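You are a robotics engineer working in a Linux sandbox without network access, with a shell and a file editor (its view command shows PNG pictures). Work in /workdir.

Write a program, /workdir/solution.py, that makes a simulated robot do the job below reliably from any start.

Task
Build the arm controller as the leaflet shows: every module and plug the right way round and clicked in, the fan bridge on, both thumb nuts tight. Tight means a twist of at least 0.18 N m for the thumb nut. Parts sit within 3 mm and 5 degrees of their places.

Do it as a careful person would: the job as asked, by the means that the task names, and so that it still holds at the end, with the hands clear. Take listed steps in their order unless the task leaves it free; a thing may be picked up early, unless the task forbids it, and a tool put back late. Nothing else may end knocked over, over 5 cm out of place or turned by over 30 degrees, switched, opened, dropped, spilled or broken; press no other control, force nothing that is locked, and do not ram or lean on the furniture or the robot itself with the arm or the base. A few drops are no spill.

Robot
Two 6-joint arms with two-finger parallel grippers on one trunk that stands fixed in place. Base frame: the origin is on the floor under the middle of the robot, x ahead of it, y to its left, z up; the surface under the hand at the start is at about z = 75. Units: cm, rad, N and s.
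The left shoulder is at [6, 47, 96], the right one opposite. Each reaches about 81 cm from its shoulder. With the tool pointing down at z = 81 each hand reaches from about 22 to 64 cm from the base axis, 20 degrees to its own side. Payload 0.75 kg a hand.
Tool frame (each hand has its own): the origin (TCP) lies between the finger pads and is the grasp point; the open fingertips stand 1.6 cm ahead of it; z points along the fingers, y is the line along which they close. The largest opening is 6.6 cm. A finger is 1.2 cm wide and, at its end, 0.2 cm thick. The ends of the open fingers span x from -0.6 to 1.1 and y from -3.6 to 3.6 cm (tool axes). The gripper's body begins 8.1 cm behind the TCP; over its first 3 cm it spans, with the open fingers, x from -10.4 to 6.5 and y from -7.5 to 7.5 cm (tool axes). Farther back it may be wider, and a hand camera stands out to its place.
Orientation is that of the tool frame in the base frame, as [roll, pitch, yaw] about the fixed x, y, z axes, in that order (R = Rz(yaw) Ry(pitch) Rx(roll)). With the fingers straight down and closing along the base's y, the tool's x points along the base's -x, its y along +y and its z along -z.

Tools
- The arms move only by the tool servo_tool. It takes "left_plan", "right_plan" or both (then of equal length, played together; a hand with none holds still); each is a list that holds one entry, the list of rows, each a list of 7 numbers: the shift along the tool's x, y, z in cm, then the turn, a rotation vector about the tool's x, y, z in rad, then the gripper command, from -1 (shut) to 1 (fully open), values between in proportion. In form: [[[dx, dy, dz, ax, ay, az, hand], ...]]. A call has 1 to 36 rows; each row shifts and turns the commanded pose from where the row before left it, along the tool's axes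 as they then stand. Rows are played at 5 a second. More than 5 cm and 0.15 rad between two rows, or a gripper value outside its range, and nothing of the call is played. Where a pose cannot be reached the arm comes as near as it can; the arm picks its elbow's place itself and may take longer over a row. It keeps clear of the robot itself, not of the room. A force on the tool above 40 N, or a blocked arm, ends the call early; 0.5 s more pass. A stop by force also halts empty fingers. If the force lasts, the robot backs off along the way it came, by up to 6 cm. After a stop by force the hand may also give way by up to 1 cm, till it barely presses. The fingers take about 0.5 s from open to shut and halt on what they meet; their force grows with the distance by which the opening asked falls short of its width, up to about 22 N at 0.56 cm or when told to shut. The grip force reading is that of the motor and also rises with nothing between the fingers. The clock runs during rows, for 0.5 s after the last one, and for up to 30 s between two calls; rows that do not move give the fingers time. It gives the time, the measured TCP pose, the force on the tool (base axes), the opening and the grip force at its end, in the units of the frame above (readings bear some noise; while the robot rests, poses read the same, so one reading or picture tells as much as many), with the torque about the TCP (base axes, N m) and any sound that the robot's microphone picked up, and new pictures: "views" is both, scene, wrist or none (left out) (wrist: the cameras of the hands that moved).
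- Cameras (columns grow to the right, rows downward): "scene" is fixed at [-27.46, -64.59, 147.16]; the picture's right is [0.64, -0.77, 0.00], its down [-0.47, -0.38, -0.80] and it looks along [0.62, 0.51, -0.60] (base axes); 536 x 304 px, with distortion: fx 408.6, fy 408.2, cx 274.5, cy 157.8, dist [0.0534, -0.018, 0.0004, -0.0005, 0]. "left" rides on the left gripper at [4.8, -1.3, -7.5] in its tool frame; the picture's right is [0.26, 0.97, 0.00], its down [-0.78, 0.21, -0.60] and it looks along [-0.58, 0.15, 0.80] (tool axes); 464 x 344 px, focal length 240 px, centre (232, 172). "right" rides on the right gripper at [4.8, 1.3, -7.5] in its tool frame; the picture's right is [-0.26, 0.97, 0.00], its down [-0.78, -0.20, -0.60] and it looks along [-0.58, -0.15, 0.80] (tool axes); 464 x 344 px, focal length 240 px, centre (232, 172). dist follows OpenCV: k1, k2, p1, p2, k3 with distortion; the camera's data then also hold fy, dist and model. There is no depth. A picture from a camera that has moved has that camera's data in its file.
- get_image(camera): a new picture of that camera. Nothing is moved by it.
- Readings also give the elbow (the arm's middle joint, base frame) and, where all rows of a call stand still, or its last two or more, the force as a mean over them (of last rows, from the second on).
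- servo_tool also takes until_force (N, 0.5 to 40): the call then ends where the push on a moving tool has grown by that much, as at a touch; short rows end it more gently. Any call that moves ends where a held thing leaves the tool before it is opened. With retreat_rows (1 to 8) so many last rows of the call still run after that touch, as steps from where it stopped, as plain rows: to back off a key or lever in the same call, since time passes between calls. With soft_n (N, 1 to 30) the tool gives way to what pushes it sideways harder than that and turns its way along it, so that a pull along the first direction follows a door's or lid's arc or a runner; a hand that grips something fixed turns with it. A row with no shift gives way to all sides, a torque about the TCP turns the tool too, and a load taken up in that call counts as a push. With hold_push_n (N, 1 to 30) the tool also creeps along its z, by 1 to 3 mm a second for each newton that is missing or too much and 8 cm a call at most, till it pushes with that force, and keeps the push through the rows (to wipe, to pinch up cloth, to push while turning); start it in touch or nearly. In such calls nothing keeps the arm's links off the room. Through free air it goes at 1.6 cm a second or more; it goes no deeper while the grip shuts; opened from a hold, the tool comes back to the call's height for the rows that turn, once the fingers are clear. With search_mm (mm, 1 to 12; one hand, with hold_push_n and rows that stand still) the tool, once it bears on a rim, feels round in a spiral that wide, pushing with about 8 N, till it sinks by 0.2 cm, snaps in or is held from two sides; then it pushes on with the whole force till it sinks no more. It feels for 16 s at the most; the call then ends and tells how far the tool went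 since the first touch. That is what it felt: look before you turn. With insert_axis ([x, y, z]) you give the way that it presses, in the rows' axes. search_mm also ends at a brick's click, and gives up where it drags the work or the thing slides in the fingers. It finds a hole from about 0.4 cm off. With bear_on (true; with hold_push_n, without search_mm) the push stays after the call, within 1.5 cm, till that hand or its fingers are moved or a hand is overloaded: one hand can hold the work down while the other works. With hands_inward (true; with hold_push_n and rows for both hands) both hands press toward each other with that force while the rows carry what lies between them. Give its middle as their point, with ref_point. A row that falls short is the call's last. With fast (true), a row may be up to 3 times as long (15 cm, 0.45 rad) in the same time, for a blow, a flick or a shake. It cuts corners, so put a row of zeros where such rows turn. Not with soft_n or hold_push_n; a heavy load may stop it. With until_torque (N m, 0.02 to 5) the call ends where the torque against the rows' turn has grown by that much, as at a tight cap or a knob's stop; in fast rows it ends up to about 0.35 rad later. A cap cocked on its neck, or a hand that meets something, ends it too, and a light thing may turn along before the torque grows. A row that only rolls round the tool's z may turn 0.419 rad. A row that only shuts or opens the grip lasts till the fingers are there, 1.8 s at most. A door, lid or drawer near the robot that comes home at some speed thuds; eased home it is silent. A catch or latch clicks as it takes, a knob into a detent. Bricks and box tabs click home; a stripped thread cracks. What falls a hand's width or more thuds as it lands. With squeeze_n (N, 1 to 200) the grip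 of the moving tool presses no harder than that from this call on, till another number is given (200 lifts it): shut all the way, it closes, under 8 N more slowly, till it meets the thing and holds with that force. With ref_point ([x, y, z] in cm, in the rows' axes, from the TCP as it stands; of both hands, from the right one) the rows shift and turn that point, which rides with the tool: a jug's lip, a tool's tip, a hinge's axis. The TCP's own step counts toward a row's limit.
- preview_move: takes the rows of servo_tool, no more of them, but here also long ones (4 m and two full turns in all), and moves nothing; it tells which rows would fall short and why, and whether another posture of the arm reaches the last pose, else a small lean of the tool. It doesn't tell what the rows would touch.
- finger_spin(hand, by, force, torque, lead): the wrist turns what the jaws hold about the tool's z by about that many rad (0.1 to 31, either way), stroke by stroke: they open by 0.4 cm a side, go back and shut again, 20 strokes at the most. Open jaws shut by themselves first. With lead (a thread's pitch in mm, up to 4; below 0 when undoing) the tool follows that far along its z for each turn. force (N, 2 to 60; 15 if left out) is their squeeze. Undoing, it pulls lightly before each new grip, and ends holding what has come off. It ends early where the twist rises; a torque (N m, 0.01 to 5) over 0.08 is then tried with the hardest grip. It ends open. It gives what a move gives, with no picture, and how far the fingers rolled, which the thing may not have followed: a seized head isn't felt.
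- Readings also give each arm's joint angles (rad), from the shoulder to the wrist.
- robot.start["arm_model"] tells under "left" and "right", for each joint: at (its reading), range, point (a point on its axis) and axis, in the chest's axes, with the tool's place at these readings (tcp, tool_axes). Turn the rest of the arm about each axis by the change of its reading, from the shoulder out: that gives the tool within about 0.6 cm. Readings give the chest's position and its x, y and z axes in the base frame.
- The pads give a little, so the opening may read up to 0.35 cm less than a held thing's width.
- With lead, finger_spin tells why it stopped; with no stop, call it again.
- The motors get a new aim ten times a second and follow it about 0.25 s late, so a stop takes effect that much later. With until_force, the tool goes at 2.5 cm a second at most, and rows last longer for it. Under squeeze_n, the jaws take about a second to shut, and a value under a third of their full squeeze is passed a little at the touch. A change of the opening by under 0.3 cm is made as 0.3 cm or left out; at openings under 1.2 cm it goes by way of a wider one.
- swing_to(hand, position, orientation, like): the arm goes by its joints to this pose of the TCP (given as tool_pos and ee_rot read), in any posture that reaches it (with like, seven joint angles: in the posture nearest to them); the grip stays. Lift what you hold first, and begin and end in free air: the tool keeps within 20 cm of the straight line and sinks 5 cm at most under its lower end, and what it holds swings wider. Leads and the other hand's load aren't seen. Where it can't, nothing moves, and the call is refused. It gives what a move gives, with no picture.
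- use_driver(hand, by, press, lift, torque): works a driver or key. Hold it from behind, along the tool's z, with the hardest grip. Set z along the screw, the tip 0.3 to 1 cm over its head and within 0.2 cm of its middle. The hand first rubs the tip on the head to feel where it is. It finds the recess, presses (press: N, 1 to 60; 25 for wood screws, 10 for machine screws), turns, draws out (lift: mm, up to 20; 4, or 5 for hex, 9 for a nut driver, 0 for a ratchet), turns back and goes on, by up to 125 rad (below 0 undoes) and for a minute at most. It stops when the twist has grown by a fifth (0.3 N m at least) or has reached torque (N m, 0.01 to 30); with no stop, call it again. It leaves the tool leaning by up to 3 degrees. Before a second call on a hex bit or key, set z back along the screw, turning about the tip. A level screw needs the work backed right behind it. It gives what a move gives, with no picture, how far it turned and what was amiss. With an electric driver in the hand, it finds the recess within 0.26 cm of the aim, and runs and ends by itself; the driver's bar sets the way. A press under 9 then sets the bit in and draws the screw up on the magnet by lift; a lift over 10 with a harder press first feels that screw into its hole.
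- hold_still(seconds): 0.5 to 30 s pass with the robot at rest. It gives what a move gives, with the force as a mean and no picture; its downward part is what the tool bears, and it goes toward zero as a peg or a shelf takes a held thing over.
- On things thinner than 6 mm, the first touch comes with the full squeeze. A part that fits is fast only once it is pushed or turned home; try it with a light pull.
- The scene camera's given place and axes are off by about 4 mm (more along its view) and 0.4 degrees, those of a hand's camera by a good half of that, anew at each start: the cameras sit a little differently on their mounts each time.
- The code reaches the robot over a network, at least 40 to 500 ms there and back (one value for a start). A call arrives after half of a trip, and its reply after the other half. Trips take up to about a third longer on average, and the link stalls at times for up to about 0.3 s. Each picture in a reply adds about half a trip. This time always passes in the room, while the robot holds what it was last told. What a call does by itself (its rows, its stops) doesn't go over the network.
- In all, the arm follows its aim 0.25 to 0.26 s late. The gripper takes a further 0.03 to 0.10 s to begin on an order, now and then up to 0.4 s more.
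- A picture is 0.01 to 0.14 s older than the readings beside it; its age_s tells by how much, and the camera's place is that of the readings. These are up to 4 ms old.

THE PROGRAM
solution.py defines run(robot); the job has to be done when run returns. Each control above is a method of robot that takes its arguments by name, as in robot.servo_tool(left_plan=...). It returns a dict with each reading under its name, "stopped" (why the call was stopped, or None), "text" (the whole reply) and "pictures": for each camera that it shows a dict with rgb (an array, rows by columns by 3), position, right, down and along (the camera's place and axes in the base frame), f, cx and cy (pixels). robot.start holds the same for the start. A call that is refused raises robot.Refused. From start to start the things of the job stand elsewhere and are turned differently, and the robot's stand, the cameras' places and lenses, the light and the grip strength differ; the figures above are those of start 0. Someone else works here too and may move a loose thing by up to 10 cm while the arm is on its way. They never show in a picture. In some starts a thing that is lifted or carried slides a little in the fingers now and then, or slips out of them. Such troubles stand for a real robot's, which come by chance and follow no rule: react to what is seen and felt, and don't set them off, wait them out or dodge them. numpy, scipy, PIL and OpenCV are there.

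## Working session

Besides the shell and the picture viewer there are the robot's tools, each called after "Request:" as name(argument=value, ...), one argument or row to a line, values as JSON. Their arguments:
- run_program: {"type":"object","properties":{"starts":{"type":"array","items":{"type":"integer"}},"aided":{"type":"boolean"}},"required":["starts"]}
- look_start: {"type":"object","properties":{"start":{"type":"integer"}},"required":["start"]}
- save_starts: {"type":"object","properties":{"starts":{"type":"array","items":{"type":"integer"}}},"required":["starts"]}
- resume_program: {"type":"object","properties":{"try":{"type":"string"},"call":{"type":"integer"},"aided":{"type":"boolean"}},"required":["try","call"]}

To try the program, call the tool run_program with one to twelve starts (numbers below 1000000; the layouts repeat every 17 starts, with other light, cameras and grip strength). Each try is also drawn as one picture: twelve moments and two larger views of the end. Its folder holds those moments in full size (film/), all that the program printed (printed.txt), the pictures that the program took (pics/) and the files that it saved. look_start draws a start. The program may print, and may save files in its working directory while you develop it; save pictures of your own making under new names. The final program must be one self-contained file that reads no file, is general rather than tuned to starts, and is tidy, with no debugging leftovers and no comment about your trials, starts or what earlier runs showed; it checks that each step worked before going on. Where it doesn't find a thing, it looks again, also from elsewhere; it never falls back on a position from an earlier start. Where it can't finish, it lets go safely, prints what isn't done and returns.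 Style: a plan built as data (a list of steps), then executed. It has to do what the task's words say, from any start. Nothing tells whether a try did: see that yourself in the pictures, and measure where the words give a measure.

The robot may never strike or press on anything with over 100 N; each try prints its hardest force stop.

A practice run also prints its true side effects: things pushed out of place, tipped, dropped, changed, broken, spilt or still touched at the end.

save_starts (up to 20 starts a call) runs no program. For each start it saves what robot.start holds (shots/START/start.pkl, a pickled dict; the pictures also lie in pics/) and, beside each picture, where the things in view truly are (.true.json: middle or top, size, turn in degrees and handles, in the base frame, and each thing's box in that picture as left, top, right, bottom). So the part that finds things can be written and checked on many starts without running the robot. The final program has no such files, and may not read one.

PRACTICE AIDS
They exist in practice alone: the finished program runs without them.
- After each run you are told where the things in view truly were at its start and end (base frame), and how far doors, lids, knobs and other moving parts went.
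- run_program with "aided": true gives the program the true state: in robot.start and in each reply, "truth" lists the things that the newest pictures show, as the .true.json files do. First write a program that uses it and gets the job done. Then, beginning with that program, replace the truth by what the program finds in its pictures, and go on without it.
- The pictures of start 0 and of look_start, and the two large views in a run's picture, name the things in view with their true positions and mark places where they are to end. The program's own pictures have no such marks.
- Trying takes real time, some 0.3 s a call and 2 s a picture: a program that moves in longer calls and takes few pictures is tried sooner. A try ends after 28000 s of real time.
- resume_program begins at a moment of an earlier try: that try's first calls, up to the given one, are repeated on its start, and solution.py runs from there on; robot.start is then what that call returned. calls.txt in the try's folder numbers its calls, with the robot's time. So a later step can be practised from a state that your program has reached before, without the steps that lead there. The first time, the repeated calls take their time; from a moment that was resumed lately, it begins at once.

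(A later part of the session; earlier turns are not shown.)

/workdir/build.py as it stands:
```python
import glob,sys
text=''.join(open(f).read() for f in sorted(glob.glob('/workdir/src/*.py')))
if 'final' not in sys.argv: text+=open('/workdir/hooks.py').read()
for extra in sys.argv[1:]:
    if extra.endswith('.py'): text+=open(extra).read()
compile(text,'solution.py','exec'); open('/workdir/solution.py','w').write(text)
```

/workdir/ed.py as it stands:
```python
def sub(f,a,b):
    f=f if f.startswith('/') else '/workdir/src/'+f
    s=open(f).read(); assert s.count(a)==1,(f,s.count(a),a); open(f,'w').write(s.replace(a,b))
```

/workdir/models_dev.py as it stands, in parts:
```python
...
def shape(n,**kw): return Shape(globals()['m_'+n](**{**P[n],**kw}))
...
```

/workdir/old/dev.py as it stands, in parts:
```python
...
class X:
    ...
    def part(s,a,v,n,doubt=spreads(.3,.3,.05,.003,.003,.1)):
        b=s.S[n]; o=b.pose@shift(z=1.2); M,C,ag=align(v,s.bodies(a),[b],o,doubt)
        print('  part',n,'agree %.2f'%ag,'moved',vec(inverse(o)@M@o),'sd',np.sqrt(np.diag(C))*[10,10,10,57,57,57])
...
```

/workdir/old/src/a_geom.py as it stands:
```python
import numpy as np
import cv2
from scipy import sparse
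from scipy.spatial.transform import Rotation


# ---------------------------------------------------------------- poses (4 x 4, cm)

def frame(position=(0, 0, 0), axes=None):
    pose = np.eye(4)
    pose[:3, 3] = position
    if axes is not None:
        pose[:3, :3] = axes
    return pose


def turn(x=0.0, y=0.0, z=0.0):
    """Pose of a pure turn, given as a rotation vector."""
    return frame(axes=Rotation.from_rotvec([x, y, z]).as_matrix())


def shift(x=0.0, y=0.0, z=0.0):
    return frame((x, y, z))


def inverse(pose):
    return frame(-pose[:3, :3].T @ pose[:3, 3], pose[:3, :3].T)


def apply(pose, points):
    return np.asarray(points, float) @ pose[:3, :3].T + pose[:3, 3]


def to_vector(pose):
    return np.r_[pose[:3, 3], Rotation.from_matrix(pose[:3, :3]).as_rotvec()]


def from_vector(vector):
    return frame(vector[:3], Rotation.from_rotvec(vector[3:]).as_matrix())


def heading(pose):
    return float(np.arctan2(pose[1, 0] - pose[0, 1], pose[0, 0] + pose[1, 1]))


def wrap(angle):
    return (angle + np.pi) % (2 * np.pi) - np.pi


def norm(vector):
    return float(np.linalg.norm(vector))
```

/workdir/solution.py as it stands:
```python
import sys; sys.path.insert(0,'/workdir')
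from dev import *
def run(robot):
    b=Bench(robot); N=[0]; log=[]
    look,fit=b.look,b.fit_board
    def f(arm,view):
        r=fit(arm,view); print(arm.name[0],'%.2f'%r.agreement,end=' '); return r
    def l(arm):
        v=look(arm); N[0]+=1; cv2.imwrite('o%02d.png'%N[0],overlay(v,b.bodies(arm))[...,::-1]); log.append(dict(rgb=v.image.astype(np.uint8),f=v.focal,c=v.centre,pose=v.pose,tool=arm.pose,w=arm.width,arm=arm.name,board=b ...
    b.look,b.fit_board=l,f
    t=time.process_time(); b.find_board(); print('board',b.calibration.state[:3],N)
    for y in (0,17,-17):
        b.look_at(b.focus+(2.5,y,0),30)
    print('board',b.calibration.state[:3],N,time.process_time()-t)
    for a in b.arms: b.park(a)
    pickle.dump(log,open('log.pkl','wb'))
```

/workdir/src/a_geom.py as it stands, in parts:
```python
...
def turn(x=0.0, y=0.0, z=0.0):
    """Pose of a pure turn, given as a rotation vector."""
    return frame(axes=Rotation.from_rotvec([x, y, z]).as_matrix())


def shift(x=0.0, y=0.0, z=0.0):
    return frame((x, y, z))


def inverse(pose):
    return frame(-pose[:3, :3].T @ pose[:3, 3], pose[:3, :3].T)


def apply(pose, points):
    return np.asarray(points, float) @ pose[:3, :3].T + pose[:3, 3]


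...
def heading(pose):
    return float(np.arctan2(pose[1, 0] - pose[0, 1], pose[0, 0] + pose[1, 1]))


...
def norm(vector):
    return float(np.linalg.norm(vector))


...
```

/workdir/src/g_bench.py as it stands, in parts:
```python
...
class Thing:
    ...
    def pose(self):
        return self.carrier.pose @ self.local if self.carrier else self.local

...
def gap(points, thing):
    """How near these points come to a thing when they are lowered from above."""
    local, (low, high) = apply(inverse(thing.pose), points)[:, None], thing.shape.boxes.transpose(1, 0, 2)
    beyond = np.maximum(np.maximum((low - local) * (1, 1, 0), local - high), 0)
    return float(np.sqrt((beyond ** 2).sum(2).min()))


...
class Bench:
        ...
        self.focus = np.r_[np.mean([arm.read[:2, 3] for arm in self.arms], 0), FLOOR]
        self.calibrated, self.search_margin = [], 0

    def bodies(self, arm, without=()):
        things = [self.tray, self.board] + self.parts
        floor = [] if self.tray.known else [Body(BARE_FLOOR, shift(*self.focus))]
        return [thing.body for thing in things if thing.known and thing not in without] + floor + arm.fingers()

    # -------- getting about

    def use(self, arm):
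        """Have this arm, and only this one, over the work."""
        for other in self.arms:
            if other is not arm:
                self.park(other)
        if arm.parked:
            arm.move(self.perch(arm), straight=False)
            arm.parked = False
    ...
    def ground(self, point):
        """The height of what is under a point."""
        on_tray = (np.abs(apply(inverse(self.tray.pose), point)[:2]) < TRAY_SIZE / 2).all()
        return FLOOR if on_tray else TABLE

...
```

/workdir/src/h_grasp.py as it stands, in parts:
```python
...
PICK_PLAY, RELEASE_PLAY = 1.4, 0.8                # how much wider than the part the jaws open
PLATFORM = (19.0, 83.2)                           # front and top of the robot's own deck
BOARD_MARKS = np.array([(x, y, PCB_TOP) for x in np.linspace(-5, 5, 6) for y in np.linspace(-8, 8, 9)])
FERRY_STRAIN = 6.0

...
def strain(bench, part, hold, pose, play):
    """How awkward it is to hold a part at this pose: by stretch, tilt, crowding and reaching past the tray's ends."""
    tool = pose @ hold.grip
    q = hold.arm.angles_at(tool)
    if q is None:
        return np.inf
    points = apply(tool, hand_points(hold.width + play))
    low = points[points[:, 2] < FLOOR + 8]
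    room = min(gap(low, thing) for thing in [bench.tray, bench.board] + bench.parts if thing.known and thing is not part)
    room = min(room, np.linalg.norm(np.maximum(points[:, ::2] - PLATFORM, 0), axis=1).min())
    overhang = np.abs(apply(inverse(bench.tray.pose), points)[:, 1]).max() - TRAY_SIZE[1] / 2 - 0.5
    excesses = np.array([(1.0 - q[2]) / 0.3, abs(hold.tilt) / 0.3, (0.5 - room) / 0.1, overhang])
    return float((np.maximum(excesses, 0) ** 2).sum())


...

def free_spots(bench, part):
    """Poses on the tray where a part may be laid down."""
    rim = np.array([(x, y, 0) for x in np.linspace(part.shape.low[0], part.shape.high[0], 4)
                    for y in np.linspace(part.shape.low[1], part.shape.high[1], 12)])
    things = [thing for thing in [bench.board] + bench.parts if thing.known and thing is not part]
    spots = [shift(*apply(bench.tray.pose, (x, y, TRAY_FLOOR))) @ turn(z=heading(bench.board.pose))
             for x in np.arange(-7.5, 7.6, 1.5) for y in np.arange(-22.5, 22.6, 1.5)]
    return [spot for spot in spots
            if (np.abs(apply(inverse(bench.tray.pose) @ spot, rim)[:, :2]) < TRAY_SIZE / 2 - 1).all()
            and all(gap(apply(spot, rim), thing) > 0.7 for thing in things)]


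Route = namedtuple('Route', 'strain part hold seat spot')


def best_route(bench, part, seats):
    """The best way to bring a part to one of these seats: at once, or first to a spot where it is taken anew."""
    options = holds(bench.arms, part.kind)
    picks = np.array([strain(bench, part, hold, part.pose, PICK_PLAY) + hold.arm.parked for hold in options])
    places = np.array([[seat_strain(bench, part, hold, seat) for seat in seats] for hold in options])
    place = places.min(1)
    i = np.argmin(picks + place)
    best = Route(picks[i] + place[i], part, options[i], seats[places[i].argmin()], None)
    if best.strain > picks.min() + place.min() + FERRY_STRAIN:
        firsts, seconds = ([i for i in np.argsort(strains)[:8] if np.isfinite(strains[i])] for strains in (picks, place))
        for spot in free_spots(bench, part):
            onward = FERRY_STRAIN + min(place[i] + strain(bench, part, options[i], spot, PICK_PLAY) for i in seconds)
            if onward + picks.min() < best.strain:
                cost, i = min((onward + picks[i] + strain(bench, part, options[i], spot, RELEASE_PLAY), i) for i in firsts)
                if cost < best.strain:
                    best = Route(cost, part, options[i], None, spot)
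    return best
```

```bash
cd /workdir; python3 - <<'E'
from ed import sub
s=open('src/h_grasp.py').read()
i=s.index("    if best.strain > picks.min()")
s=s[:i]+'''
    def cheapest(strains, spot, play, limit):
        choice = None
        for i in np.argsort(strains):
            if strains[i] >= limit:
                break
            total = strains[i] + strain(bench, part, options[i], spot, play)
            if total < limit:
                limit, choice = total, options[i]
        return limit, choice

    if best.strain > picks.min() + place.min() + FERRY_STRAIN:
        for spot in free_spots(bench, part):
            onward, second = cheapest(place + FERRY_STRAIN, spot, PICK_PLAY, best.strain - picks.min())
            total, first = cheapest(picks + onward, spot, RELEASE_PLAY, best.strain if second else 0)
            if first:
                best = Route(total, part, first, None, spot)
    return best
'''
open('src/h_grasp.py','w').write(s)
sub('h_grasp.py','''    room = min(gap(low, thing) for thing in [bench.tray, bench.board] + bench.parts if thing.known and thing is not part)
''','''    room = min(gap(low, thing) for thing in bench.things_near(tool[:3, 3], 8.0) if thing is not part)
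''')
sub('h_grasp.py','''    things = [thing for thing in [bench.board] + bench.parts if thing.known and thing is not part]
''','')
sub('h_grasp.py','''            and all(gap(apply(spot, rim), thing) > 0.7 for thing in things)]''','''            and all(gap(apply(spot, rim), thing) > 0.7 for thing in bench.things_near(spot[:3, 3], part.shape.radius + 1)
                    if thing not in (part, bench.tray))]''')
sub('g_bench.py','''    # -------- getting about
''','''    def things_near(self, point, distance):
        return [thing for thing in [self.tray, self.board] + self.parts
                if thing.known and norm((thing.pose[:3, 3] - point)[:2]) < thing.shape.radius + distance]

    # -------- getting about
''')
E
export OMP_NUM_THREADS=1; python3 t7.py "[(37.7,5),(42.7,10)]" & python3 t7.py "[(42.7,5)]"; wait; python3 build.py; python3 -m pyflakes solution.py 2>&1 | head
```

```text
(42.7, 5) 6s proce L-90/0.00 0; regul R90/-0.36 5; relay R90/0.12 9 >[ -2. -16.]; relay R0/-0.24 2; red d L0/0.00 1; yello L180/0.00 7; white L180/0.00 0; termi R180/0.12 2; termi R90/0.00 3; fan b L180/0.24 4; thumb L135/0.47 38 >[ 9. 10.]; thumb L45/0.00 1; thumb R90/0.00 5
(37.7, 5) 6s proce L-90/0.00 0; regul R-90/0.12 3; relay R90/0.12 7 >[ -2. -16.]; relay R0/-0.12 1; red d L0/0.00 1; yello L180/0.00 7; white L180/0.00 0; termi R90/0.00 2; termi R90/0.12 2; fan b L180/0.12 2; thumb R-90/0.36 17 >[ 9. -2.]; thumb L0/0.00 3; thumb R90/0.00 4
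(42.7, 10) 9s proce L-90/0.00 0; regul R90/-0.36 17 >[ -2. -12.]; regul L90/0.12 2; relay R90/0.00 16 >[ -2. -12.]; relay L0/-0.24 3; red d L0/0.00 0; yello L180/0.00 7; white L180/0.00 0; termi L-90/-0.12 1; termi L90/0.36 5; fan b L180/0.12 1; thumb R-90/0.12 11 >[ -3. -12.]; thumb L45/0.00 3; thumb R90/0.12 13 >[ -3. -12.]; thumb L45/0.00 5
python3.13: No module named pyflakes
```

```bash
cd /workdir; python3 - <<'E'
from ed import sub
s=open('src/h_grasp.py').read()
i=s.index("def free_spots"); j=s.index("Route = ")
s=s[:i]+'''def free_spots(bench, part):
    """Poses where a part may be laid down, on the tray or just in front of it."""
    rim = np.array([(x, y, 0.5) for x in np.linspace(part.shape.low[0], part.shape.high[0], 4)
                    for y in np.linspace(part.shape.low[1], part.shape.high[1], 12)])
    for x in np.arange(-13.5, 13.6, 1.5):
        for y in np.arange(-22.5, 22.6, 1.5):
            place = apply(bench.tray.pose, (x, y, 0))
            spot = shift(*place[:2], bench.ground(place)) @ turn(z=heading(bench.board.pose))
            beyond = (np.abs(apply(inverse(bench.tray.pose) @ spot, rim)[:, :2]) - TRAY_SIZE / 2).max(1)
            in_front = beyond.min() > 1 and PLATFORM[0] + 8 < place[0] < bench.tray.pose[0, 3]
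            others = [thing for thing in bench.things_near(place, part.shape.radius + 1) if thing not in (part, bench.tray)]
            if (beyond.max() < -1 or in_front) and all(gap(apply(spot, rim), thing) > 0.7 for thing in others):
                yield spot


'''+s[j:]
s=s.replace('''            onward, second = cheapest(place + FERRY_STRAIN, spot,''','''            detour = FERRY_STRAIN + (OFF_TRAY_STRAIN if spot[2, 3] < FLOOR else 0)
            onward, second = cheapest(place + detour, spot,''').replace("FERRY_STRAIN = 6.0","FERRY_STRAIN, OFF_TRAY_STRAIN = 6.0, 5.0")
open('src/h_grasp.py','w').write(s)
E
export OMP_NUM_THREADS=1; python3 t7.py "[(37.7,5)]" & python3 t7.py "[(42.7,5)]"; wait; python3 build.py
```

```text
(42.7, 5) 7s proce L-90/0.00 0; regul R90/-0.36 5; relay R90/0.12 9 >[ -2. -16.]; relay R0/-0.24 2; red d L0/0.00 1; yello L180/0.00 7; white L180/0.00 0; termi R180/0.12 2; termi R90/0.00 3; fan b L180/0.24 4; thumb R135/0.00 13 >[-11.  -6.]; thumb L0/0.00 2; thumb R90/0.00 5
(37.7, 5) 7s proce L-90/0.00 0; regul R-90/0.12 3; relay R90/0.12 7 >[ -2. -16.]; relay R0/-0.12 1; red d L0/0.00 1; yello L180/0.00 7; white L180/0.00 0; termi R90/0.00 2; termi R90/0.12 2; fan b L180/0.12 2; thumb R-90/0.36 17 >[ 9. -2.]; thumb L0/0.00 3; thumb R90/0.00 4
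```

```bash
cd /workdir && wc -l src/* hooks.py build.py && cat src/a_geom.py src/b_shape.py src/c_models.py
```

```text
   63 src/a_geom.py
   53 src/b_shape.py
  120 src/c_models.py
  287 src/d_vision.py
   58 src/e_kin.py
  241 src/f_arm.py
  290 src/g_bench.py
  101 src/h_grasp.py
  222 src/i_steps.py
   59 src/j_plan.py
   52 hooks.py
    6 build.py
 1552 total
from collections import namedtuple

import cv2
import numpy as np
from scipy import sparse
from scipy.linalg import block_diag
from scipy.spatial.transform import Rotation


# ---------------------------------------------------------------- poses (4 x 4, cm)

def frame(position=(0, 0, 0), axes=None):
    pose = np.eye(4)
    pose[:3, 3] = position
    if axes is not None:
        pose[:3, :3] = axes
    return pose


def turn(x=0.0, y=0.0, z=0.0):
    """Pose of a pure turn, given as a rotation vector."""
    return frame(axes=Rotation.from_rotvec([x, y, z]).as_matrix())


def shift(x=0.0, y=0.0, z=0.0):
    return frame((x, y, z))


def inverse(pose):
    return frame(-pose[:3, :3].T @ pose[:3, 3], pose[:3, :3].T)


def apply(pose, points):
    return np.asarray(points, float) @ pose[:3, :3].T + pose[:3, 3]


def to_vector(pose):
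    return np.r_[pose[:3, 3], Rotation.from_matrix(pose[:3, :3]).as_rotvec()]


def from_vector(vector):
    return frame(vector[:3], Rotation.from_rotvec(vector[3:]).as_matrix())


def heading(pose):
    return float(np.arctan2(pose[1, 0] - pose[0, 1], pose[0, 0] + pose[1, 1]))


def wrap(angle):
    return (angle + np.pi) % (2 * np.pi) - np.pi


def norm(vector):
    return float(np.linalg.norm(vector))


def unit(vector):
    return np.asarray(vector, float) / norm(vector)


def spreads(*values):
    return np.diag(np.square(values))


# ---------------------------------------------------------------- solids

def prism(colour, ring, z0, z1):
    ring = np.asarray(ring, float)
    return colour, np.c_[ring, np.full(len(ring), z0)], np.c_[ring, np.full(len(ring), z1)]


def box(colour, x, y, size_x, size_y, z0, z1, bevel=0.0):
    a, b = size_x / 2, size_y / 2
    half = [(a, b - bevel), (a - bevel, b), (bevel - a, b), (-a, b - bevel)] if bevel else [(a, b), (-a, b)]
    return prism(colour, np.r_[half, -np.array(half)] + (x, y), z0, z1)


def cylinder(colour, x, y, radius, z0, z1, sides=16, phase=0.0):
    angles = phase + np.arange(sides) * 2 * np.pi / sides
    return prism(colour, np.c_[x + radius * np.cos(angles), y + radius * np.sin(angles)], z0, z1)


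def walls(colour, x, y, size_x, size_y, thickness, z0, z1):
    """Four walls round an opening of the given size."""
    t = thickness
    return ([box(colour, x + s * (size_x + t) / 2, y, t, size_y + 2 * t, z0, z1) for s in (-1, 1)]
            + [box(colour, x, y + s * (size_y + t) / 2, size_x, t, z0, z1) for s in (-1, 1)])


class Shape:
    """Convex solids. Faces with one colour and one facing share a shade; colour None is not compared."""

    def __init__(self, solids):
        points, self.faces, normals, self.shade_of, shades = [], [], [], [], {}
        for colour, low, high in solids:
            n, first = len(low), len(points)
            points += [*low, *high]
            rings = [n + np.arange(n), np.arange(n)[::-1]]
            if norm(high - low) > 0.05:
                rings += [np.array([i, (i + 1) % n, n + (i + 1) % n, n + i]) for i in range(n)]
            for ring in rings:
                corners = np.array([points[first + i] for i in ring])
                normal = np.cross(corners, np.roll(corners, -1, 0)).sum(0)
                normal /= norm(normal)
                level = abs(normal[2]) > 0.7
                facing = 'level' if level else round(np.arctan2(normal[1], normal[0]) * 4 / np.pi + 0.01) % 8
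                self.faces.append(first + ring)
                normals.append(normal)
                self.shade_of.append(shades.setdefault((colour, facing), len(shades)) if colour else -1)
        self.points, self.normals = np.array(points), np.array(normals)
        self.boxes = np.array([(np.vstack(rings).min(0), np.vstack(rings).max(0)) for _, *rings in solids])
        self.low, self.high = self.points.min(0), self.points.max(0)
        self.middle, self.radius = (self.low + self.high) / 2, norm(self.high - self.low) / 2
        self.anchors = np.array([ring[0] for ring in self.faces])
        self.shades = np.array([np.array(colour) * (1.0 if facing == 'level' else 0.7)
                                for colour, facing in shades]).reshape(-1, 3)


# ---------------------------------------------------------------- the kit
# Each thing's origin is the middle of its underside; its axes are the board's once it is in place:
# x from the drivers toward the processor, y toward the BASE socket.

BLACK, DARK, STEEL = (22, 22, 25), (48, 48, 52), (175, 175, 178)
TRAY_BLUE, BOARD_GREEN = (90, 145, 178), (42, 100, 68)
PCB_TOP, SOCKET_TOP, POST_TOP, STUD_TOP = 1.72, 2.14, 4.66, 6.0
PCB_SIZE, TRAY_SIZE = np.array([11.04, 17.36]), np.array([20.9, 49.9])
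TABLE, TRAY_FLOOR = 75.0, 0.4

SOCKETS = {                                       # middle and size of the opening
    'processor': (2.625, 3.62, 2.14, 4.97),
    'regulator': (2.63, -2.21, 1.96, 3.15),
    'relay': (3.64, -6.61, 1.35, 1.72),
    'BASE': (-2.50, 5.435, 1.94, 1.555),
    'LIFT': (-2.50, 1.715, 1.94, 1.555),
    'GRIP': (-2.50, -2.00, 1.94, 1.555),
    'inner terminal': (-0.80, -5.62, 1.14, 2.05),
    'outer terminal': (-4.30, -6.21, 1.14, 2.05),
}
STUDS = {'first stud': (0.83, 7.835), 'second stud': (0.83, -7.835)}


def board_shape():
    solids = [box((85, 85, 95), 0, 0, 12, 18.4, 0.2, 1.12, 0.15), box(BOARD_GREEN, 0, 0, *PCB_SIZE, PCB_TOP - 0.16, PCB_TOP)]
    solids += [cylinder(STEEL, x, y, 0.24, PCB_TOP, PCB_TOP + 0.005, 12) for x in (-5.09, 5.09) for y in (-8.12, 8.12)]
    for socket in SOCKETS.values():
        solids += walls(DARK, *socket, 0.135, PCB_TOP, SOCKET_TOP)
    for i, (x, y) in enumerate(STUDS.values()):
        solids += [cylinder((45, 70 + i, 20), x, y, 0.57, PCB_TOP, POST_TOP, 6, np.pi / 6),
                   cylinder((150, 125 + i, 35), x, y, 0.57, POST_TOP, POST_TOP + 0.005, 6, np.pi / 6),
                   cylinder((150, 150 + i, 150), x, y, 0.27, POST_TOP, STUD_TOP, 12)]
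    lettering = [(4.8, 3.75, 7.3), (-4.45, 5.6, 2.3), (-4.45, 1.8, 2.3), (-4.45, -1.95, 2.3)]
    return Shape(solids + [box(None, x, y, 0.6, length, PCB_TOP, PCB_TOP + 0.003) for x, y, length in lettering])


def tray_shape():
    inner = TRAY_SIZE - 0.64
    return Shape([box(TRAY_BLUE, 0, 0, *inner, TRAY_FLOOR - 0.01, TRAY_FLOOR), box((165, 162, 165), 0, 0, 70, 100, -0.01, 0)]
                 + walls((80, 135, 170), 0, 0, *inner, 0.32, 0, 0.98))


def processor_shape():
    return Shape([box(BLACK, 0, 0, 1.9, 4.7, 0, 0.8), box((90, 45, 125), 0, 0, 2.42, 5.19, 0.8, 0.94),
                  box(STEEL, 0, -0.19, 1.98, 2.38, 0.94, 1.88), box((176, 176, 178), 0, -2.085, 0.86, 0.73, 0.94, 1.28),
                  box(DARK, 0.3, 1.8, 0.76, 0.76, 0.94, 1.13), box((180, 175, 170), -0.7, 1.9, 0.35, 0.49, 0.94, 1.2)])


def regulator_shape():
    return Shape([box(BLACK, 0, 0, 1.7, 2.9, 0, 0.8), box((35, 55, 130), 0, 0, 2.23, 3.4, 0.8, 0.92),
                  box((65, 65, 70), 0, 0.7, 1.29, 1.31, 0.92, 1.82, 0.12)]
                 + [cylinder(STEEL, x, -0.895, 0.4, 0.92, 1.9) for x in (-0.495, 0.495)])


def relay_shape():
    return Shape([box(BLACK, 0, 0, 1.08, 1.45, 0, 0.75), box((225, 135, 40), 0, 0, 1.57, 1.965, 0.75, 2.35)])


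def driver_shape(colour):
    fin, bed = tuple(0.95 * np.array(colour)), tuple(0.5 * np.array(colour))
    return Shape([box(BLACK, 0, 0, 1.65, 1.35, 0, 0.8), box(colour, 0, 0, 2.2, 1.81, 0.8, 0.94),
                  box(bed, 0.305, 0, 1.385, 1.38, 0.94, 1.23), box(DARK, -0.73, 0.4, 0.29, 0.375, 0.94, 1.13),
                  cylinder(STEEL, -0.75, -0.4, 0.21, 0.94, 1.15, 12)]
                 + [box(fin, 0.305, 0.313 * i, 1.385, 0.128, 1.23, 2.2) for i in range(-2, 3)])


def plug_shape():
    poles = (-0.75, -0.25, 0.25, 0.75)
    return Shape([box((35, 120, 65), 0, 0, 0.9, 1.75, 0, 0.76), box((60, 165, 95), 0, 0, 1.36, 2.16, 0.76, 2.2)]
                 + [cylinder(STEEL, 0.21, y, 0.185, 2.2, 2.205, 12) for y in poles]
                 + [box(BLACK, -0.68, y, 0.02, 0.295, 1.09, 1.51) for y in poles])


def bridge_shape():
    return Shape([box((30, 135, 215), 0, 0, 4.4, 18.0, 0, 0.36), box(DARK, 0, 0, 3.97, 3.94, 0.36, 1.56, 0.2),
                  cylinder((30, 30, 36), 0, 0, 1.865, 1.56, 1.562, 24), cylinder((70, 70, 76), 0, 0, 0.71, 1.56, 1.564)]
                 + [cylinder((35, 75, 110), 0, y, 0.37, 0.36, 0.365) for y in (-7.84, 7.84)])


def nut_shape():
    return Shape([cylinder((110, 100, 30), 0, 0, 0.75, 0, 0.42), cylinder((175, 150, 45), 0, 0, 1.3, 0.42, 1.36, 32),
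                  cylinder(BLACK, 0, 0, 0.335, 1.36, 1.365)])


# A grip is the fingertips' place on the part, the heading of the line across the jaws and the part's width there.
# Symmetry tells how often a part looks the same in a full turn; 0 is round.
Kind = namedtuple('Kind', 'name count symmetry shape grips')
DRIVER_GRIPS = [((0.3, 0, 1.2), 0, 1.8)]
KIT = [
    Kind('processor', 1, 1, processor_shape(), [((0, -0.19, 1.15), 90, 2.0)]),
    Kind('regulator', 1, 1, regulator_shape(), [((0, 0.55, 1.15), 90, 1.4)]),
    Kind('relay', 1, 2, relay_shape(), [((0, 0, 1.2), 0, 2.0), ((0, 0, 1.2), 90, 1.6)]),
    Kind('red driver', 1, 1, driver_shape((160, 35, 35)), DRIVER_GRIPS),
    Kind('yellow driver', 1, 1, driver_shape((185, 150, 35)), DRIVER_GRIPS),
    Kind('white driver', 1, 1, driver_shape((175, 175, 180)), DRIVER_GRIPS),
    Kind('terminal plug', 2, 1, plug_shape(), [((0, 0, 1.2), 0, 2.2), ((0, 0, 1.2), 90, 1.4)]),
    Kind('fan bridge', 1, 2, bridge_shape(), [((0, 0, 0.7), 0, 4.0), ((0, 0, 0.7), 90, 4.0)]),
    Kind('thumb nut', 2, 0, nut_shape(), [((0, 0, 0.45), angle, 2.6) for angle in (0, 45, 90, 135)]),
]


def finger_shape(side):
    """A finger and its carrier in the tool's axes, with the jaws shut."""
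    def section(z, x0, x1, y0, y1):
        return np.array([(x1, y1, z), (x0, y1, z), (x0, y0, z), (x1, y0, z)])

    carrier = np.array([(1.9, -3.8), (2.45, -4.2), (2.75, -4.8), (2.7, -5.4), (2.2, -6.0), (2.1, -8.1), (-1.5, -8.1), (-1.5, -3.8)])
    solids = [(section(-6.0, -2.8, 2.32, 0.7, 3.55), section(1.5, -0.13, 0.82, 0, 0.3)),
              (np.insert(carrier, 1, 3.6, 1), np.insert(carrier, 1, 0.6, 1))]
    return Shape([(None, (a * [1, side, 1])[::side], (b * [1, side, 1])[::side]) for a, b in solids])


BARE_FLOOR = Shape([box(TRAY_BLUE, 0, 0, 100, 100, -0.01, 0)])
FINGERS = {side: finger_shape(side) for side in (-1, 1)}
FINGERTIP = np.array([0.35, 0.0, 1.5])
FINGER_EDGES = np.array([[(0.58, 0, 1.496), (0.06, 0, 1.506)],
                         [(-0.258, 0.035, 1.148), (-1.576, 0.392, -2.549)],
                         [(0.865, 0.407, 1.253), (1.362, 1.468, -1.2)]])
```

```bash
cd /workdir && cat src/d_vision.py src/e_kin.py
```

```text
# ---------------------------------------------------------------- vision: draw the models, compare, correct

SOFTNESS, COARSE = 0.65, 1.2                      # blur in pixels: of a lens, and for coarse searches
Body = namedtuple('Body', 'shape pose')
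Fit = namedtuple('Fit', 'motion doubt agreement')


def blur(image, sigma):
    return cv2.GaussianBlur(image, (0, 0), sigma, borderType=cv2.BORDER_REPLICATE)


def grow(mask, radius):
    return cv2.dilate(mask.astype(np.uint8), np.ones((2 * radius + 1,) * 2, np.uint8)) > 0


def sample(image, pixels):
    pixels = np.ascontiguousarray(pixels[:, None], np.float32)
    return cv2.remap(image, pixels, None, cv2.INTER_CUBIC, borderMode=cv2.BORDER_REPLICATE)[:, 0]


def edge_band(image, sigma):
    return blur(image, sigma) - blur(image, 2 * sigma + 1.5)


def contrast(image):
    root = np.sqrt(image + 8)
    return blur(root, COARSE) - blur(root, 4 * COARSE)


class View:
    """A picture of a hand camera with the pose that the camera is believed to have had."""

    def __init__(self, picture, pose):
        self.image = picture['rgb'].astype(np.float32)
        self.focal, self.centre = picture['f'], np.array([picture['cx'], picture['cy']]) - 0.5
        self.size = np.array(self.image.shape[1::-1])
        self.pose, self.contrast = pose, contrast(self.image)

    def project(self, points):
        local = apply(inverse(self.pose), points)
        return self.focal * local[..., :2] / np.maximum(local[..., 2:], 0.5) + self.centre

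    def flow(self, origin, motion, points):
        """How the pixels of points, given in the axes of origin, change with the six parts of a motion there."""
        here, *near = (self.project(apply(origin @ from_vector(motion + step), points)) for step in 1e-4 * np.eye(7, 6, -1))
        return (np.stack(near, -1) - here[..., None]) * 1e4

    def rays(self, pixels):
        flat = (np.asarray(pixels, float) - self.centre) / self.focal
        return np.concatenate([flat, np.ones_like(flat[..., :1])], -1) @ self.pose[:3, :3].T

    def on_plane(self, pixels, height):
        rays = self.rays(pixels)
        return self.pose[:3, 3] + rays * (height - self.pose[2, 3]) / np.minimum(rays[..., 2:], -1e-3)

    def window(self, bodies, margin):
        """The part of the picture round these bodies, as (low corner, high corner); None if out of sight."""
        pixels = np.vstack([self.project(apply(body.pose, body.shape.points)) for body in bodies])
        low = np.maximum(pixels.min(0) - margin, 0).astype(int)
        high = np.minimum(pixels.max(0) + margin, self.size).astype(int)
        return (low, high) if (high - low).min() > margin + 4 else None

    def crop(self, window):
        (u0, v0), (u1, v1) = window
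        return self.image[v0:v1, u0:u1]


class Drawing:
    """The bodies as a view would show them in a window, finer than its pixels."""

    def __init__(self, view, bodies, window, fine=2):
        low, high = window
        self.window, self.fine = window, fine
        self.width, self.height = high - low
        xs, ys = (((np.arange(n * fine) + 0.5) / fine - 0.5 + low[i] - view.centre[i]).astype(np.float32)
                  / np.float32(view.focal) for i, n in enumerate(high - low))
        near = np.zeros((len(ys), len(xs)), np.float32)
        label = np.zeros(near.shape, np.int16)
        shades, self.owners = [np.zeros((1, 3))], [None]
        to_camera = inverse(view.pose)
        for body in bodies:
            if self._draw(body.shape, to_camera @ body.pose, len(self.owners), xs, ys, near, label):
                shades.append(body.shape.shades)
                self.owners += [body] * len(body.shape.shades)
        self.shades = np.vstack(shades).astype(np.float32)
        count = self.width * self.height
        cells = label.reshape(self.height, fine, self.width, fine).transpose(0, 2, 1, 3).reshape(count, -1)
        self.cover = sparse.csr_matrix((np.full(cells.size, fine ** -2, np.float32), cells.ravel(),
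                                        np.arange(count + 1) * fine ** 2), shape=(count, len(self.shades)))
        self.known = (cells.min(1) > 0).reshape(self.height, self.width)
        self.label, self.near = label[fine // 2::fine, fine // 2::fine], near[fine // 2::fine, fine // 2::fine]

    @staticmethod
    def _draw(shape, pose, first, xs, ys, near, label):
        points = apply(pose, shape.points)
        flat = points[:, :2] / np.maximum(points[:, 2:], 1e-3)
        columns, rows = np.searchsorted(xs, flat[:, 0]), np.searchsorted(ys, flat[:, 1])
        if columns.min() == columns.max() or rows.min() == rows.max():
            return False
        normals = shape.normals @ pose[:3, :3].T
        offsets = (normals * points[shape.anchors]).sum(1)
        for face in np.flatnonzero(offsets < -1e-3):
            ring = shape.faces[face]
            c0, c1, r0, r1 = columns[ring].min(), columns[ring].max(), rows[ring].min(), rows[ring].max()
            if c0 == c1 or r0 == r1:
                continue
            x, y = xs[c0:c1], ys[r0:r1, None]
            p, q = points[ring].T, points[np.roll(ring, 1)].T
            a, b, c = p[1] * q[2] - p[2] * q[1], p[2] * q[0] - p[0] * q[2], p[0] * q[1] - p[1] * q[0]
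            limits = (-(b * y + c) / np.where(a == 0, 1e-12, a)).astype(np.float32)
            inside = ((x >= limits[:, a >= 0].max(1, keepdims=True, initial=-9))
                      & (x <= limits[:, a < 0].min(1, keepdims=True, initial=9)))
            slope = (normals[face] / offsets[face]).astype(np.float32)
            nearness = slope[0] * x + (slope[1] * y + slope[2])
            inside &= nearness > near[r0:r1, c0:c1]
            np.copyto(near[r0:r1, c0:c1], nearness, where=inside)
            label[r0:r1, c0:c1][inside] = first + shape.shade_of[face] if shape.shade_of[face] >= 0 else 0
        return True

    def mask(self, bodies):
        return np.array([any(owner is body for body in bodies) for owner in self.owners])[self.label]

    def paint(self, shades):
        return (self.cover @ shades).reshape(self.height, self.width, 3)

    def best_shades(self, image, softness, stiffness):
        """The shades that best explain the image, held near the usual ones by stiffness."""
        usable = (~grow(~self.known, 2)).astype(np.float32)[..., None]
        areas = (self.cover.T @ usable.ravel())[:, None]
        gain = ((image * usable).sum((0, 1)) + 1) / ((self.paint(self.shades) * usable).sum((0, 1)) + 1)
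        usual = self.shades * np.clip(gain, 0.5, 1.8).astype(np.float32)
        shades = usual.copy()
        for _ in range(8):
            rest = blur((image - blur(self.paint(shades), softness)) * usable, softness)
            shades += 1.4 * (self.cover.T @ rest.reshape(-1, 3) + stiffness * (usual - shades)) / (areas + stiffness)
        return shades


def align(view, others, movers, origin, doubt, total, scales):
    """Move the movers as one rigid thing, beginning with the motion total, till their drawing lies on the picture.

    The motion is counted along and about the axes of origin; doubt is the covariance expected of those six.
    The fit holds the motion, the covariance that is left and how well the edges agree (0 to 1).
    """
    spread = np.linalg.cholesky(doubt + 1e-12 * np.eye(6))
    for scale in scales:
        motion = origin @ from_vector(total) @ inverse(origin)
        moved = [Body(body.shape, motion @ body.pose) for body in movers]
        window = view.window(moved, int(6 + 4 * scale))
        if window is None:
            return Fit(np.eye(4), doubt, 0.0)
        drawing = Drawing(view, others + moved, window, 2 if scale > 1 or np.prod(window[1] - window[0]) > 30000 else 3)
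        image = view.crop(window)
        model = blur(drawing.paint(drawing.best_shades(image, SOFTNESS, 6.0 * scale ** 3)), SOFTNESS)
        hidden = grow(~drawing.known, 2)
        model[hidden] = image[hidden]
        seen, wanted = edge_band(image, scale), edge_band(model, scale)
        slopes = np.stack([cv2.Scharr(wanted, -1, 1, 0), cv2.Scharr(wanted, -1, 0, 1)], -1) / 32
        strength = blur((slopes ** 2).sum((2, 3)), scale + 0.5)
        kernel = np.ones((2 * int(1.5 + scale) + 1,) * 2, np.uint8)
        own = drawing.mask(moved)
        own_near = cv2.dilate(drawing.near * own, kernel)
        chosen = ((own_near > cv2.dilate(drawing.near * ~own, kernel)) & ~grow(hidden, int(scale))
                  & (strength > (1.5 / scale) ** 2))
        chosen[:2], chosen[-2:], chosen[:, :2], chosen[:, -2:] = False, False, False, False
        rows, columns = np.nonzero(chosen)
        if len(rows) < 40:
            return Fit(np.eye(4), doubt, 0.0)
        stride = len(rows) // 12000 + 1
        rows, columns = rows[::stride], columns[::stride]
        pixels = np.c_[columns, rows] + window[0]
        points = view.pose[:3, 3] + view.rays(pixels) / own_near[rows, columns, None]
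        points = apply(inverse(motion @ origin), points)
        flow = view.flow(origin, total, points) @ spread
        noise = np.sqrt((1.5 / scale) ** 2 + (0.35 * scale) ** 2 * strength[rows, columns])[:, None]
        jacobian = (slopes[rows, columns] @ flow / noise[..., None]).reshape(-1, 6)
        wanted = wanted[rows, columns] / noise
        for _ in range(8):
            found = sample(seen, view.project(apply(origin @ from_vector(total), points)) - window[0]) / noise
            errors = found - wanted
            weights = np.repeat(1 / (1 + (errors ** 2).sum(1) / 3), 3) * stride / (250 * scale)
            covariance = np.linalg.inv(jacobian.T @ (jacobian * weights[:, None]) + np.eye(6))
            total = total - spread @ covariance @ (jacobian.T @ (weights * errors.ravel()) + np.linalg.solve(spread, total))
    found = np.clip(found, -4, 4)
    return Fit(origin @ from_vector(total) @ inverse(origin), spread @ covariance @ spread.T,
               float((found * wanted).sum() / (norm(found) * norm(wanted) + 1e-9)))


def matches(view, others, movers, reach):
    """How well the movers, drawn in their usual colours, match the picture at each shift up to reach pixels."""
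    window = view.window(movers, 6)
    drawing = window and Drawing(view, others + movers, window, 1)
    mask = window and (grow(drawing.mask(movers), 3) & ~grow(~drawing.known, 2)).astype(np.float32)
    if not window or mask.sum() < 60:
        return np.zeros((2 * reach + 1,) * 2)
    known = drawing.known.astype(np.float32)[..., None]
    model = drawing.paint(drawing.shades)
    model = contrast(np.where(known > 0, model, blur(model * known, 3) / (blur(known, 3)[..., None] + 1e-3))) * mask[..., None]
    area = cv2.copyMakeBorder(view.contrast, *[reach] * 4, cv2.BORDER_CONSTANT)
    area = area[window[0][1]:window[1][1] + 2 * reach, window[0][0]:window[1][0] + 2 * reach]
    energy = np.maximum(cv2.matchTemplate((area ** 2).sum(2), mask, cv2.TM_CCORR), 0)
    return cv2.matchTemplate(area, model, cv2.TM_CCORR) / np.sqrt((energy + 0.02 * mask.sum()) * (model ** 2).sum() + 1e-6)


def search(view, others, movers, origin, doubt):
    """The likeliest motion among those that only shift the movers in the picture, and how well they then match."""
    window = view.window(movers, 0)
    if window is None:
        return np.zeros(6), 0.0
    middle = view.on_plane(np.mean(window, 0), apply(movers[0].pose, movers[0].shape.middle)[2])
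    flow = view.flow(origin, np.zeros(6), apply(inverse(origin), middle))
    scatter = flow @ doubt @ flow.T + np.eye(2)
    reach = int(min(3 * np.sqrt(np.linalg.eigvalsh(scatter)[1]), 90))
    shifts = np.mgrid[-reach:reach + 1, -reach:reach + 1][::-1].reshape(2, -1)
    scores = matches(view, others, movers, reach).ravel()
    best = np.argmax(scores - 0.01 * (shifts * np.linalg.solve(scatter, shifts)).sum(0))
    return doubt @ flow.T @ np.linalg.solve(scatter, shifts[:, best]), float(scores[best])


def locate(view, others, movers, origin, doubt, scales=(2.0, 1.2, 0.7, 0.7)):
    return align(view, others, movers, origin, doubt, search(view, others, movers, origin, doubt)[0], scales)


def tint(colours):
    """The mean hue of some colours, as a point whose distance from grey is their saturation."""
    red, green, blue = colours.T
    return (np.stack([red - green, (red + green) / 2 - blue]) / (colours.mean(1) + 10)).mean(1)


def appraise(view, others, body):
    """The share of a body that is in plain sight, and how far its tint is from what glare could make of the usual one."""
    window = view.window([body], 2)
    if window is None:
        return 0.0, 0.0
    drawing = Drawing(view, others + [body], window, 1)
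    own = drawing.mask([body])
    whole = cv2.contourArea(cv2.convexHull(view.project(apply(body.pose, body.shape.points)).astype(np.float32)))
    inner = ~grow(~own, 1)
    if inner.sum() < 10:
        return 0.0, 0.0
    seen, usual = tint(view.crop(window)[inner]), tint(drawing.paint(drawing.shades)[inner])
    return own.sum() / whole, norm(seen - usual * np.clip(seen @ usual / (usual @ usual + 1e-6), 0.35, 1.3))


def odd_spots(view, bodies):
    """The pixels round which the picture differs most from the drawing, the oddest first."""
    drawing = Drawing(view, bodies, (np.zeros(2, int), view.size), 1)
    model = blur(drawing.paint(drawing.best_shades(view.image, SOFTNESS, 50.0)), SOFTNESS)
    clear = ~grow(~drawing.known, 3)
    gap = (np.sqrt(view.image + 8) - np.sqrt(np.maximum(model, 0) + 8)) * clear[..., None]
    gap -= 0.6 * gap.mean(2, keepdims=True)
    oddness = blur(np.linalg.norm(blur(gap, 1.0), axis=2), 4.0) * clear
    rows, columns = np.nonzero((oddness >= cv2.dilate(oddness, np.ones((15, 15), np.uint8))) & (oddness > 1.5))
    return np.c_[columns, rows][np.argsort(-oddness[rows, columns])]


def camera_offset(views):
    """How far a camera lies from its given place on the hand, by the fingers' outlines in (view, opening) pairs."""
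    offset = np.zeros(3)
    greys = [blur(view.image.mean(2), 0.7) for view, _ in views]
    for reach in (22, 16, 10, 6, 3, 2):
        steps = np.arange(-reach, reach + 0.1, 0.25)
        slopes, gaps = [], []
        for (view, opening), grey in zip(views, greys):
            for side in (-1, 1):
                edges = (FINGER_EDGES + (0, opening / 2, 0)) * (1, side, 1) - offset
                inside = view.project(edges.mean((0, 1)))
                for edge, count in zip(edges, (5, 24, 24)):
                    points = np.linspace(*edge, count)
                    pixels = view.project(points)
                    normal = (pixels[-1] - pixels[0])[::-1] * (-1, 1)
                    normal *= np.sign(normal @ (pixels[0] - inside)) / norm(normal)
                    line = (pixels[:, None] + steps[:, None] * normal).reshape(-1, 2)
                    rise = 4 * np.gradient(sample(grey, line).reshape(count, -1), axis=1)
                    rise *= sample(grey, line - 2 * normal).reshape(count, -1) < 75
                    clear = rise.max(1) > 10
                    gaps.append(steps[rise.argmax(1)][clear])
                    slopes.append(np.stack([(view.project(points - 0.01 * axis) - pixels) @ normal / 0.01
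                                            for axis in np.eye(3)], 1)[clear])
        slopes, gaps, change = np.vstack(slopes), np.concatenate(gaps), np.zeros(3)
        for _ in range(10):
            weighted = slopes.T / np.sqrt(1 + ((gaps - slopes @ change) / 0.5) ** 2)
            change = np.linalg.solve(weighted @ slopes + 4 * np.eye(3), weighted @ gaps - 4 * offset)
        offset += change
    return offset


# ---------------------------------------------------------------- arm geometry

SHOULDER = {'left': np.array([6.0, 47.0, 96.0]), 'right': np.array([6.0, -47.0, 96.0])}
UPPER_ARM, FOREARM, HAND, ELBOW_SET = np.hypot(30.0, 6.0), 30.0, 19.97, np.arctan2(6.0, 30.0)
LOWEST_ANGLES = np.array([-2.9, -1.7, 0.5, -1.5, 0.3, -2.9])
HIGHEST_ANGLES = np.array([2.9, 1.19, 2.8, 1.5, 2.1, 2.9])
PARKING_ANGLES = {'left': (-0.35, 0.1, 1.3, 0, 1.6, 0), 'right': (0.35, 0.1, 1.3, 0, 1.6, 0)}
JOINT_STIFFNESS = np.array([43.0, 265.0, 227.0, 10.0, 37.0, 10.0])         # N m per rad
POINTING_DOWN = turn(y=np.pi)


def about_y(angle):
    c, s = np.cos(angle), np.sin(angle)
    return np.array([[c, 0, s], [0, 1, 0], [-s, 0, c]])


def about_z(angle):
    c, s = np.cos(angle), np.sin(angle)
    return np.array([[c, -s, 0], [s, c, 0], [0, 0, 1]])


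def tool_pose(hand, q):
    upper, fore = q[1] + ELBOW_SET, q[1] + q[2]
    wrist = [UPPER_ARM * np.sin(upper) + FOREARM * np.sin(fore), 0, UPPER_ARM * np.cos(upper) + FOREARM * np.cos(fore)]
    axes = about_z(q[0]) @ about_y(fore) @ about_z(q[3]) @ about_y(q[4]) @ about_z(q[5])
    return frame(SHOULDER[hand] + about_z(q[0]) @ wrist + HAND * axes[:, 2], axes)


def joint_angles(hand, pose):
    """The six angles for a tool pose; beyond its reach, the arm is stretched toward it."""
    x, y, z = pose[:3, 3] - HAND * pose[:3, 2] - SHOULDER[hand]
    cosine = (x * x + y * y + z * z - UPPER_ARM ** 2 - FOREARM ** 2) / (2 * UPPER_ARM * FOREARM)
    bend, waist = np.arccos(np.clip(cosine, -1, 1)), np.arctan2(y, x)
    upper = np.arctan2(np.hypot(x, y), z) - np.arctan2(FOREARM * np.sin(bend), UPPER_ARM + FOREARM * np.cos(bend))
    m = (about_z(waist) @ about_y(upper + bend)).T @ pose[:3, :3]
    return np.array([waist, upper - ELBOW_SET, bend + ELBOW_SET, np.arctan2(m[1, 2], m[0, 2]),
                     np.arccos(np.clip(m[2, 2], -1, 1)), np.arctan2(m[2, 1], -m[2, 0])])


def path(hand, start, goal, stride, straight=True):
    """Poses from start to goal, close enough for rows of servo_tool; the tool turns as the joints lead it."""
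    q0, q1 = joint_angles(hand, start), joint_angles(hand, goal)
    count = 1
    while True:
        poses = [tool_pose(hand, q) for q in np.linspace(q0, q1, count + 1)]
        if straight:
            poses = [frame(point, pose[:3, :3]) for point, pose in zip(np.linspace(start[:3, 3], goal[:3, 3], count + 1), poses)]
        rows = rows_along(poses)
        excess = max(np.linalg.norm(rows[:, :3], axis=1).max() / stride, np.linalg.norm(rows[:, 3:], axis=1).max() / 0.14)
        if excess <= 1:
            return poses
        count = int(count * excess) + 1


def rows_along(poses):
    return np.array([to_vector(inverse(a) @ b) for a, b in zip(poses, poses[1:])])
```

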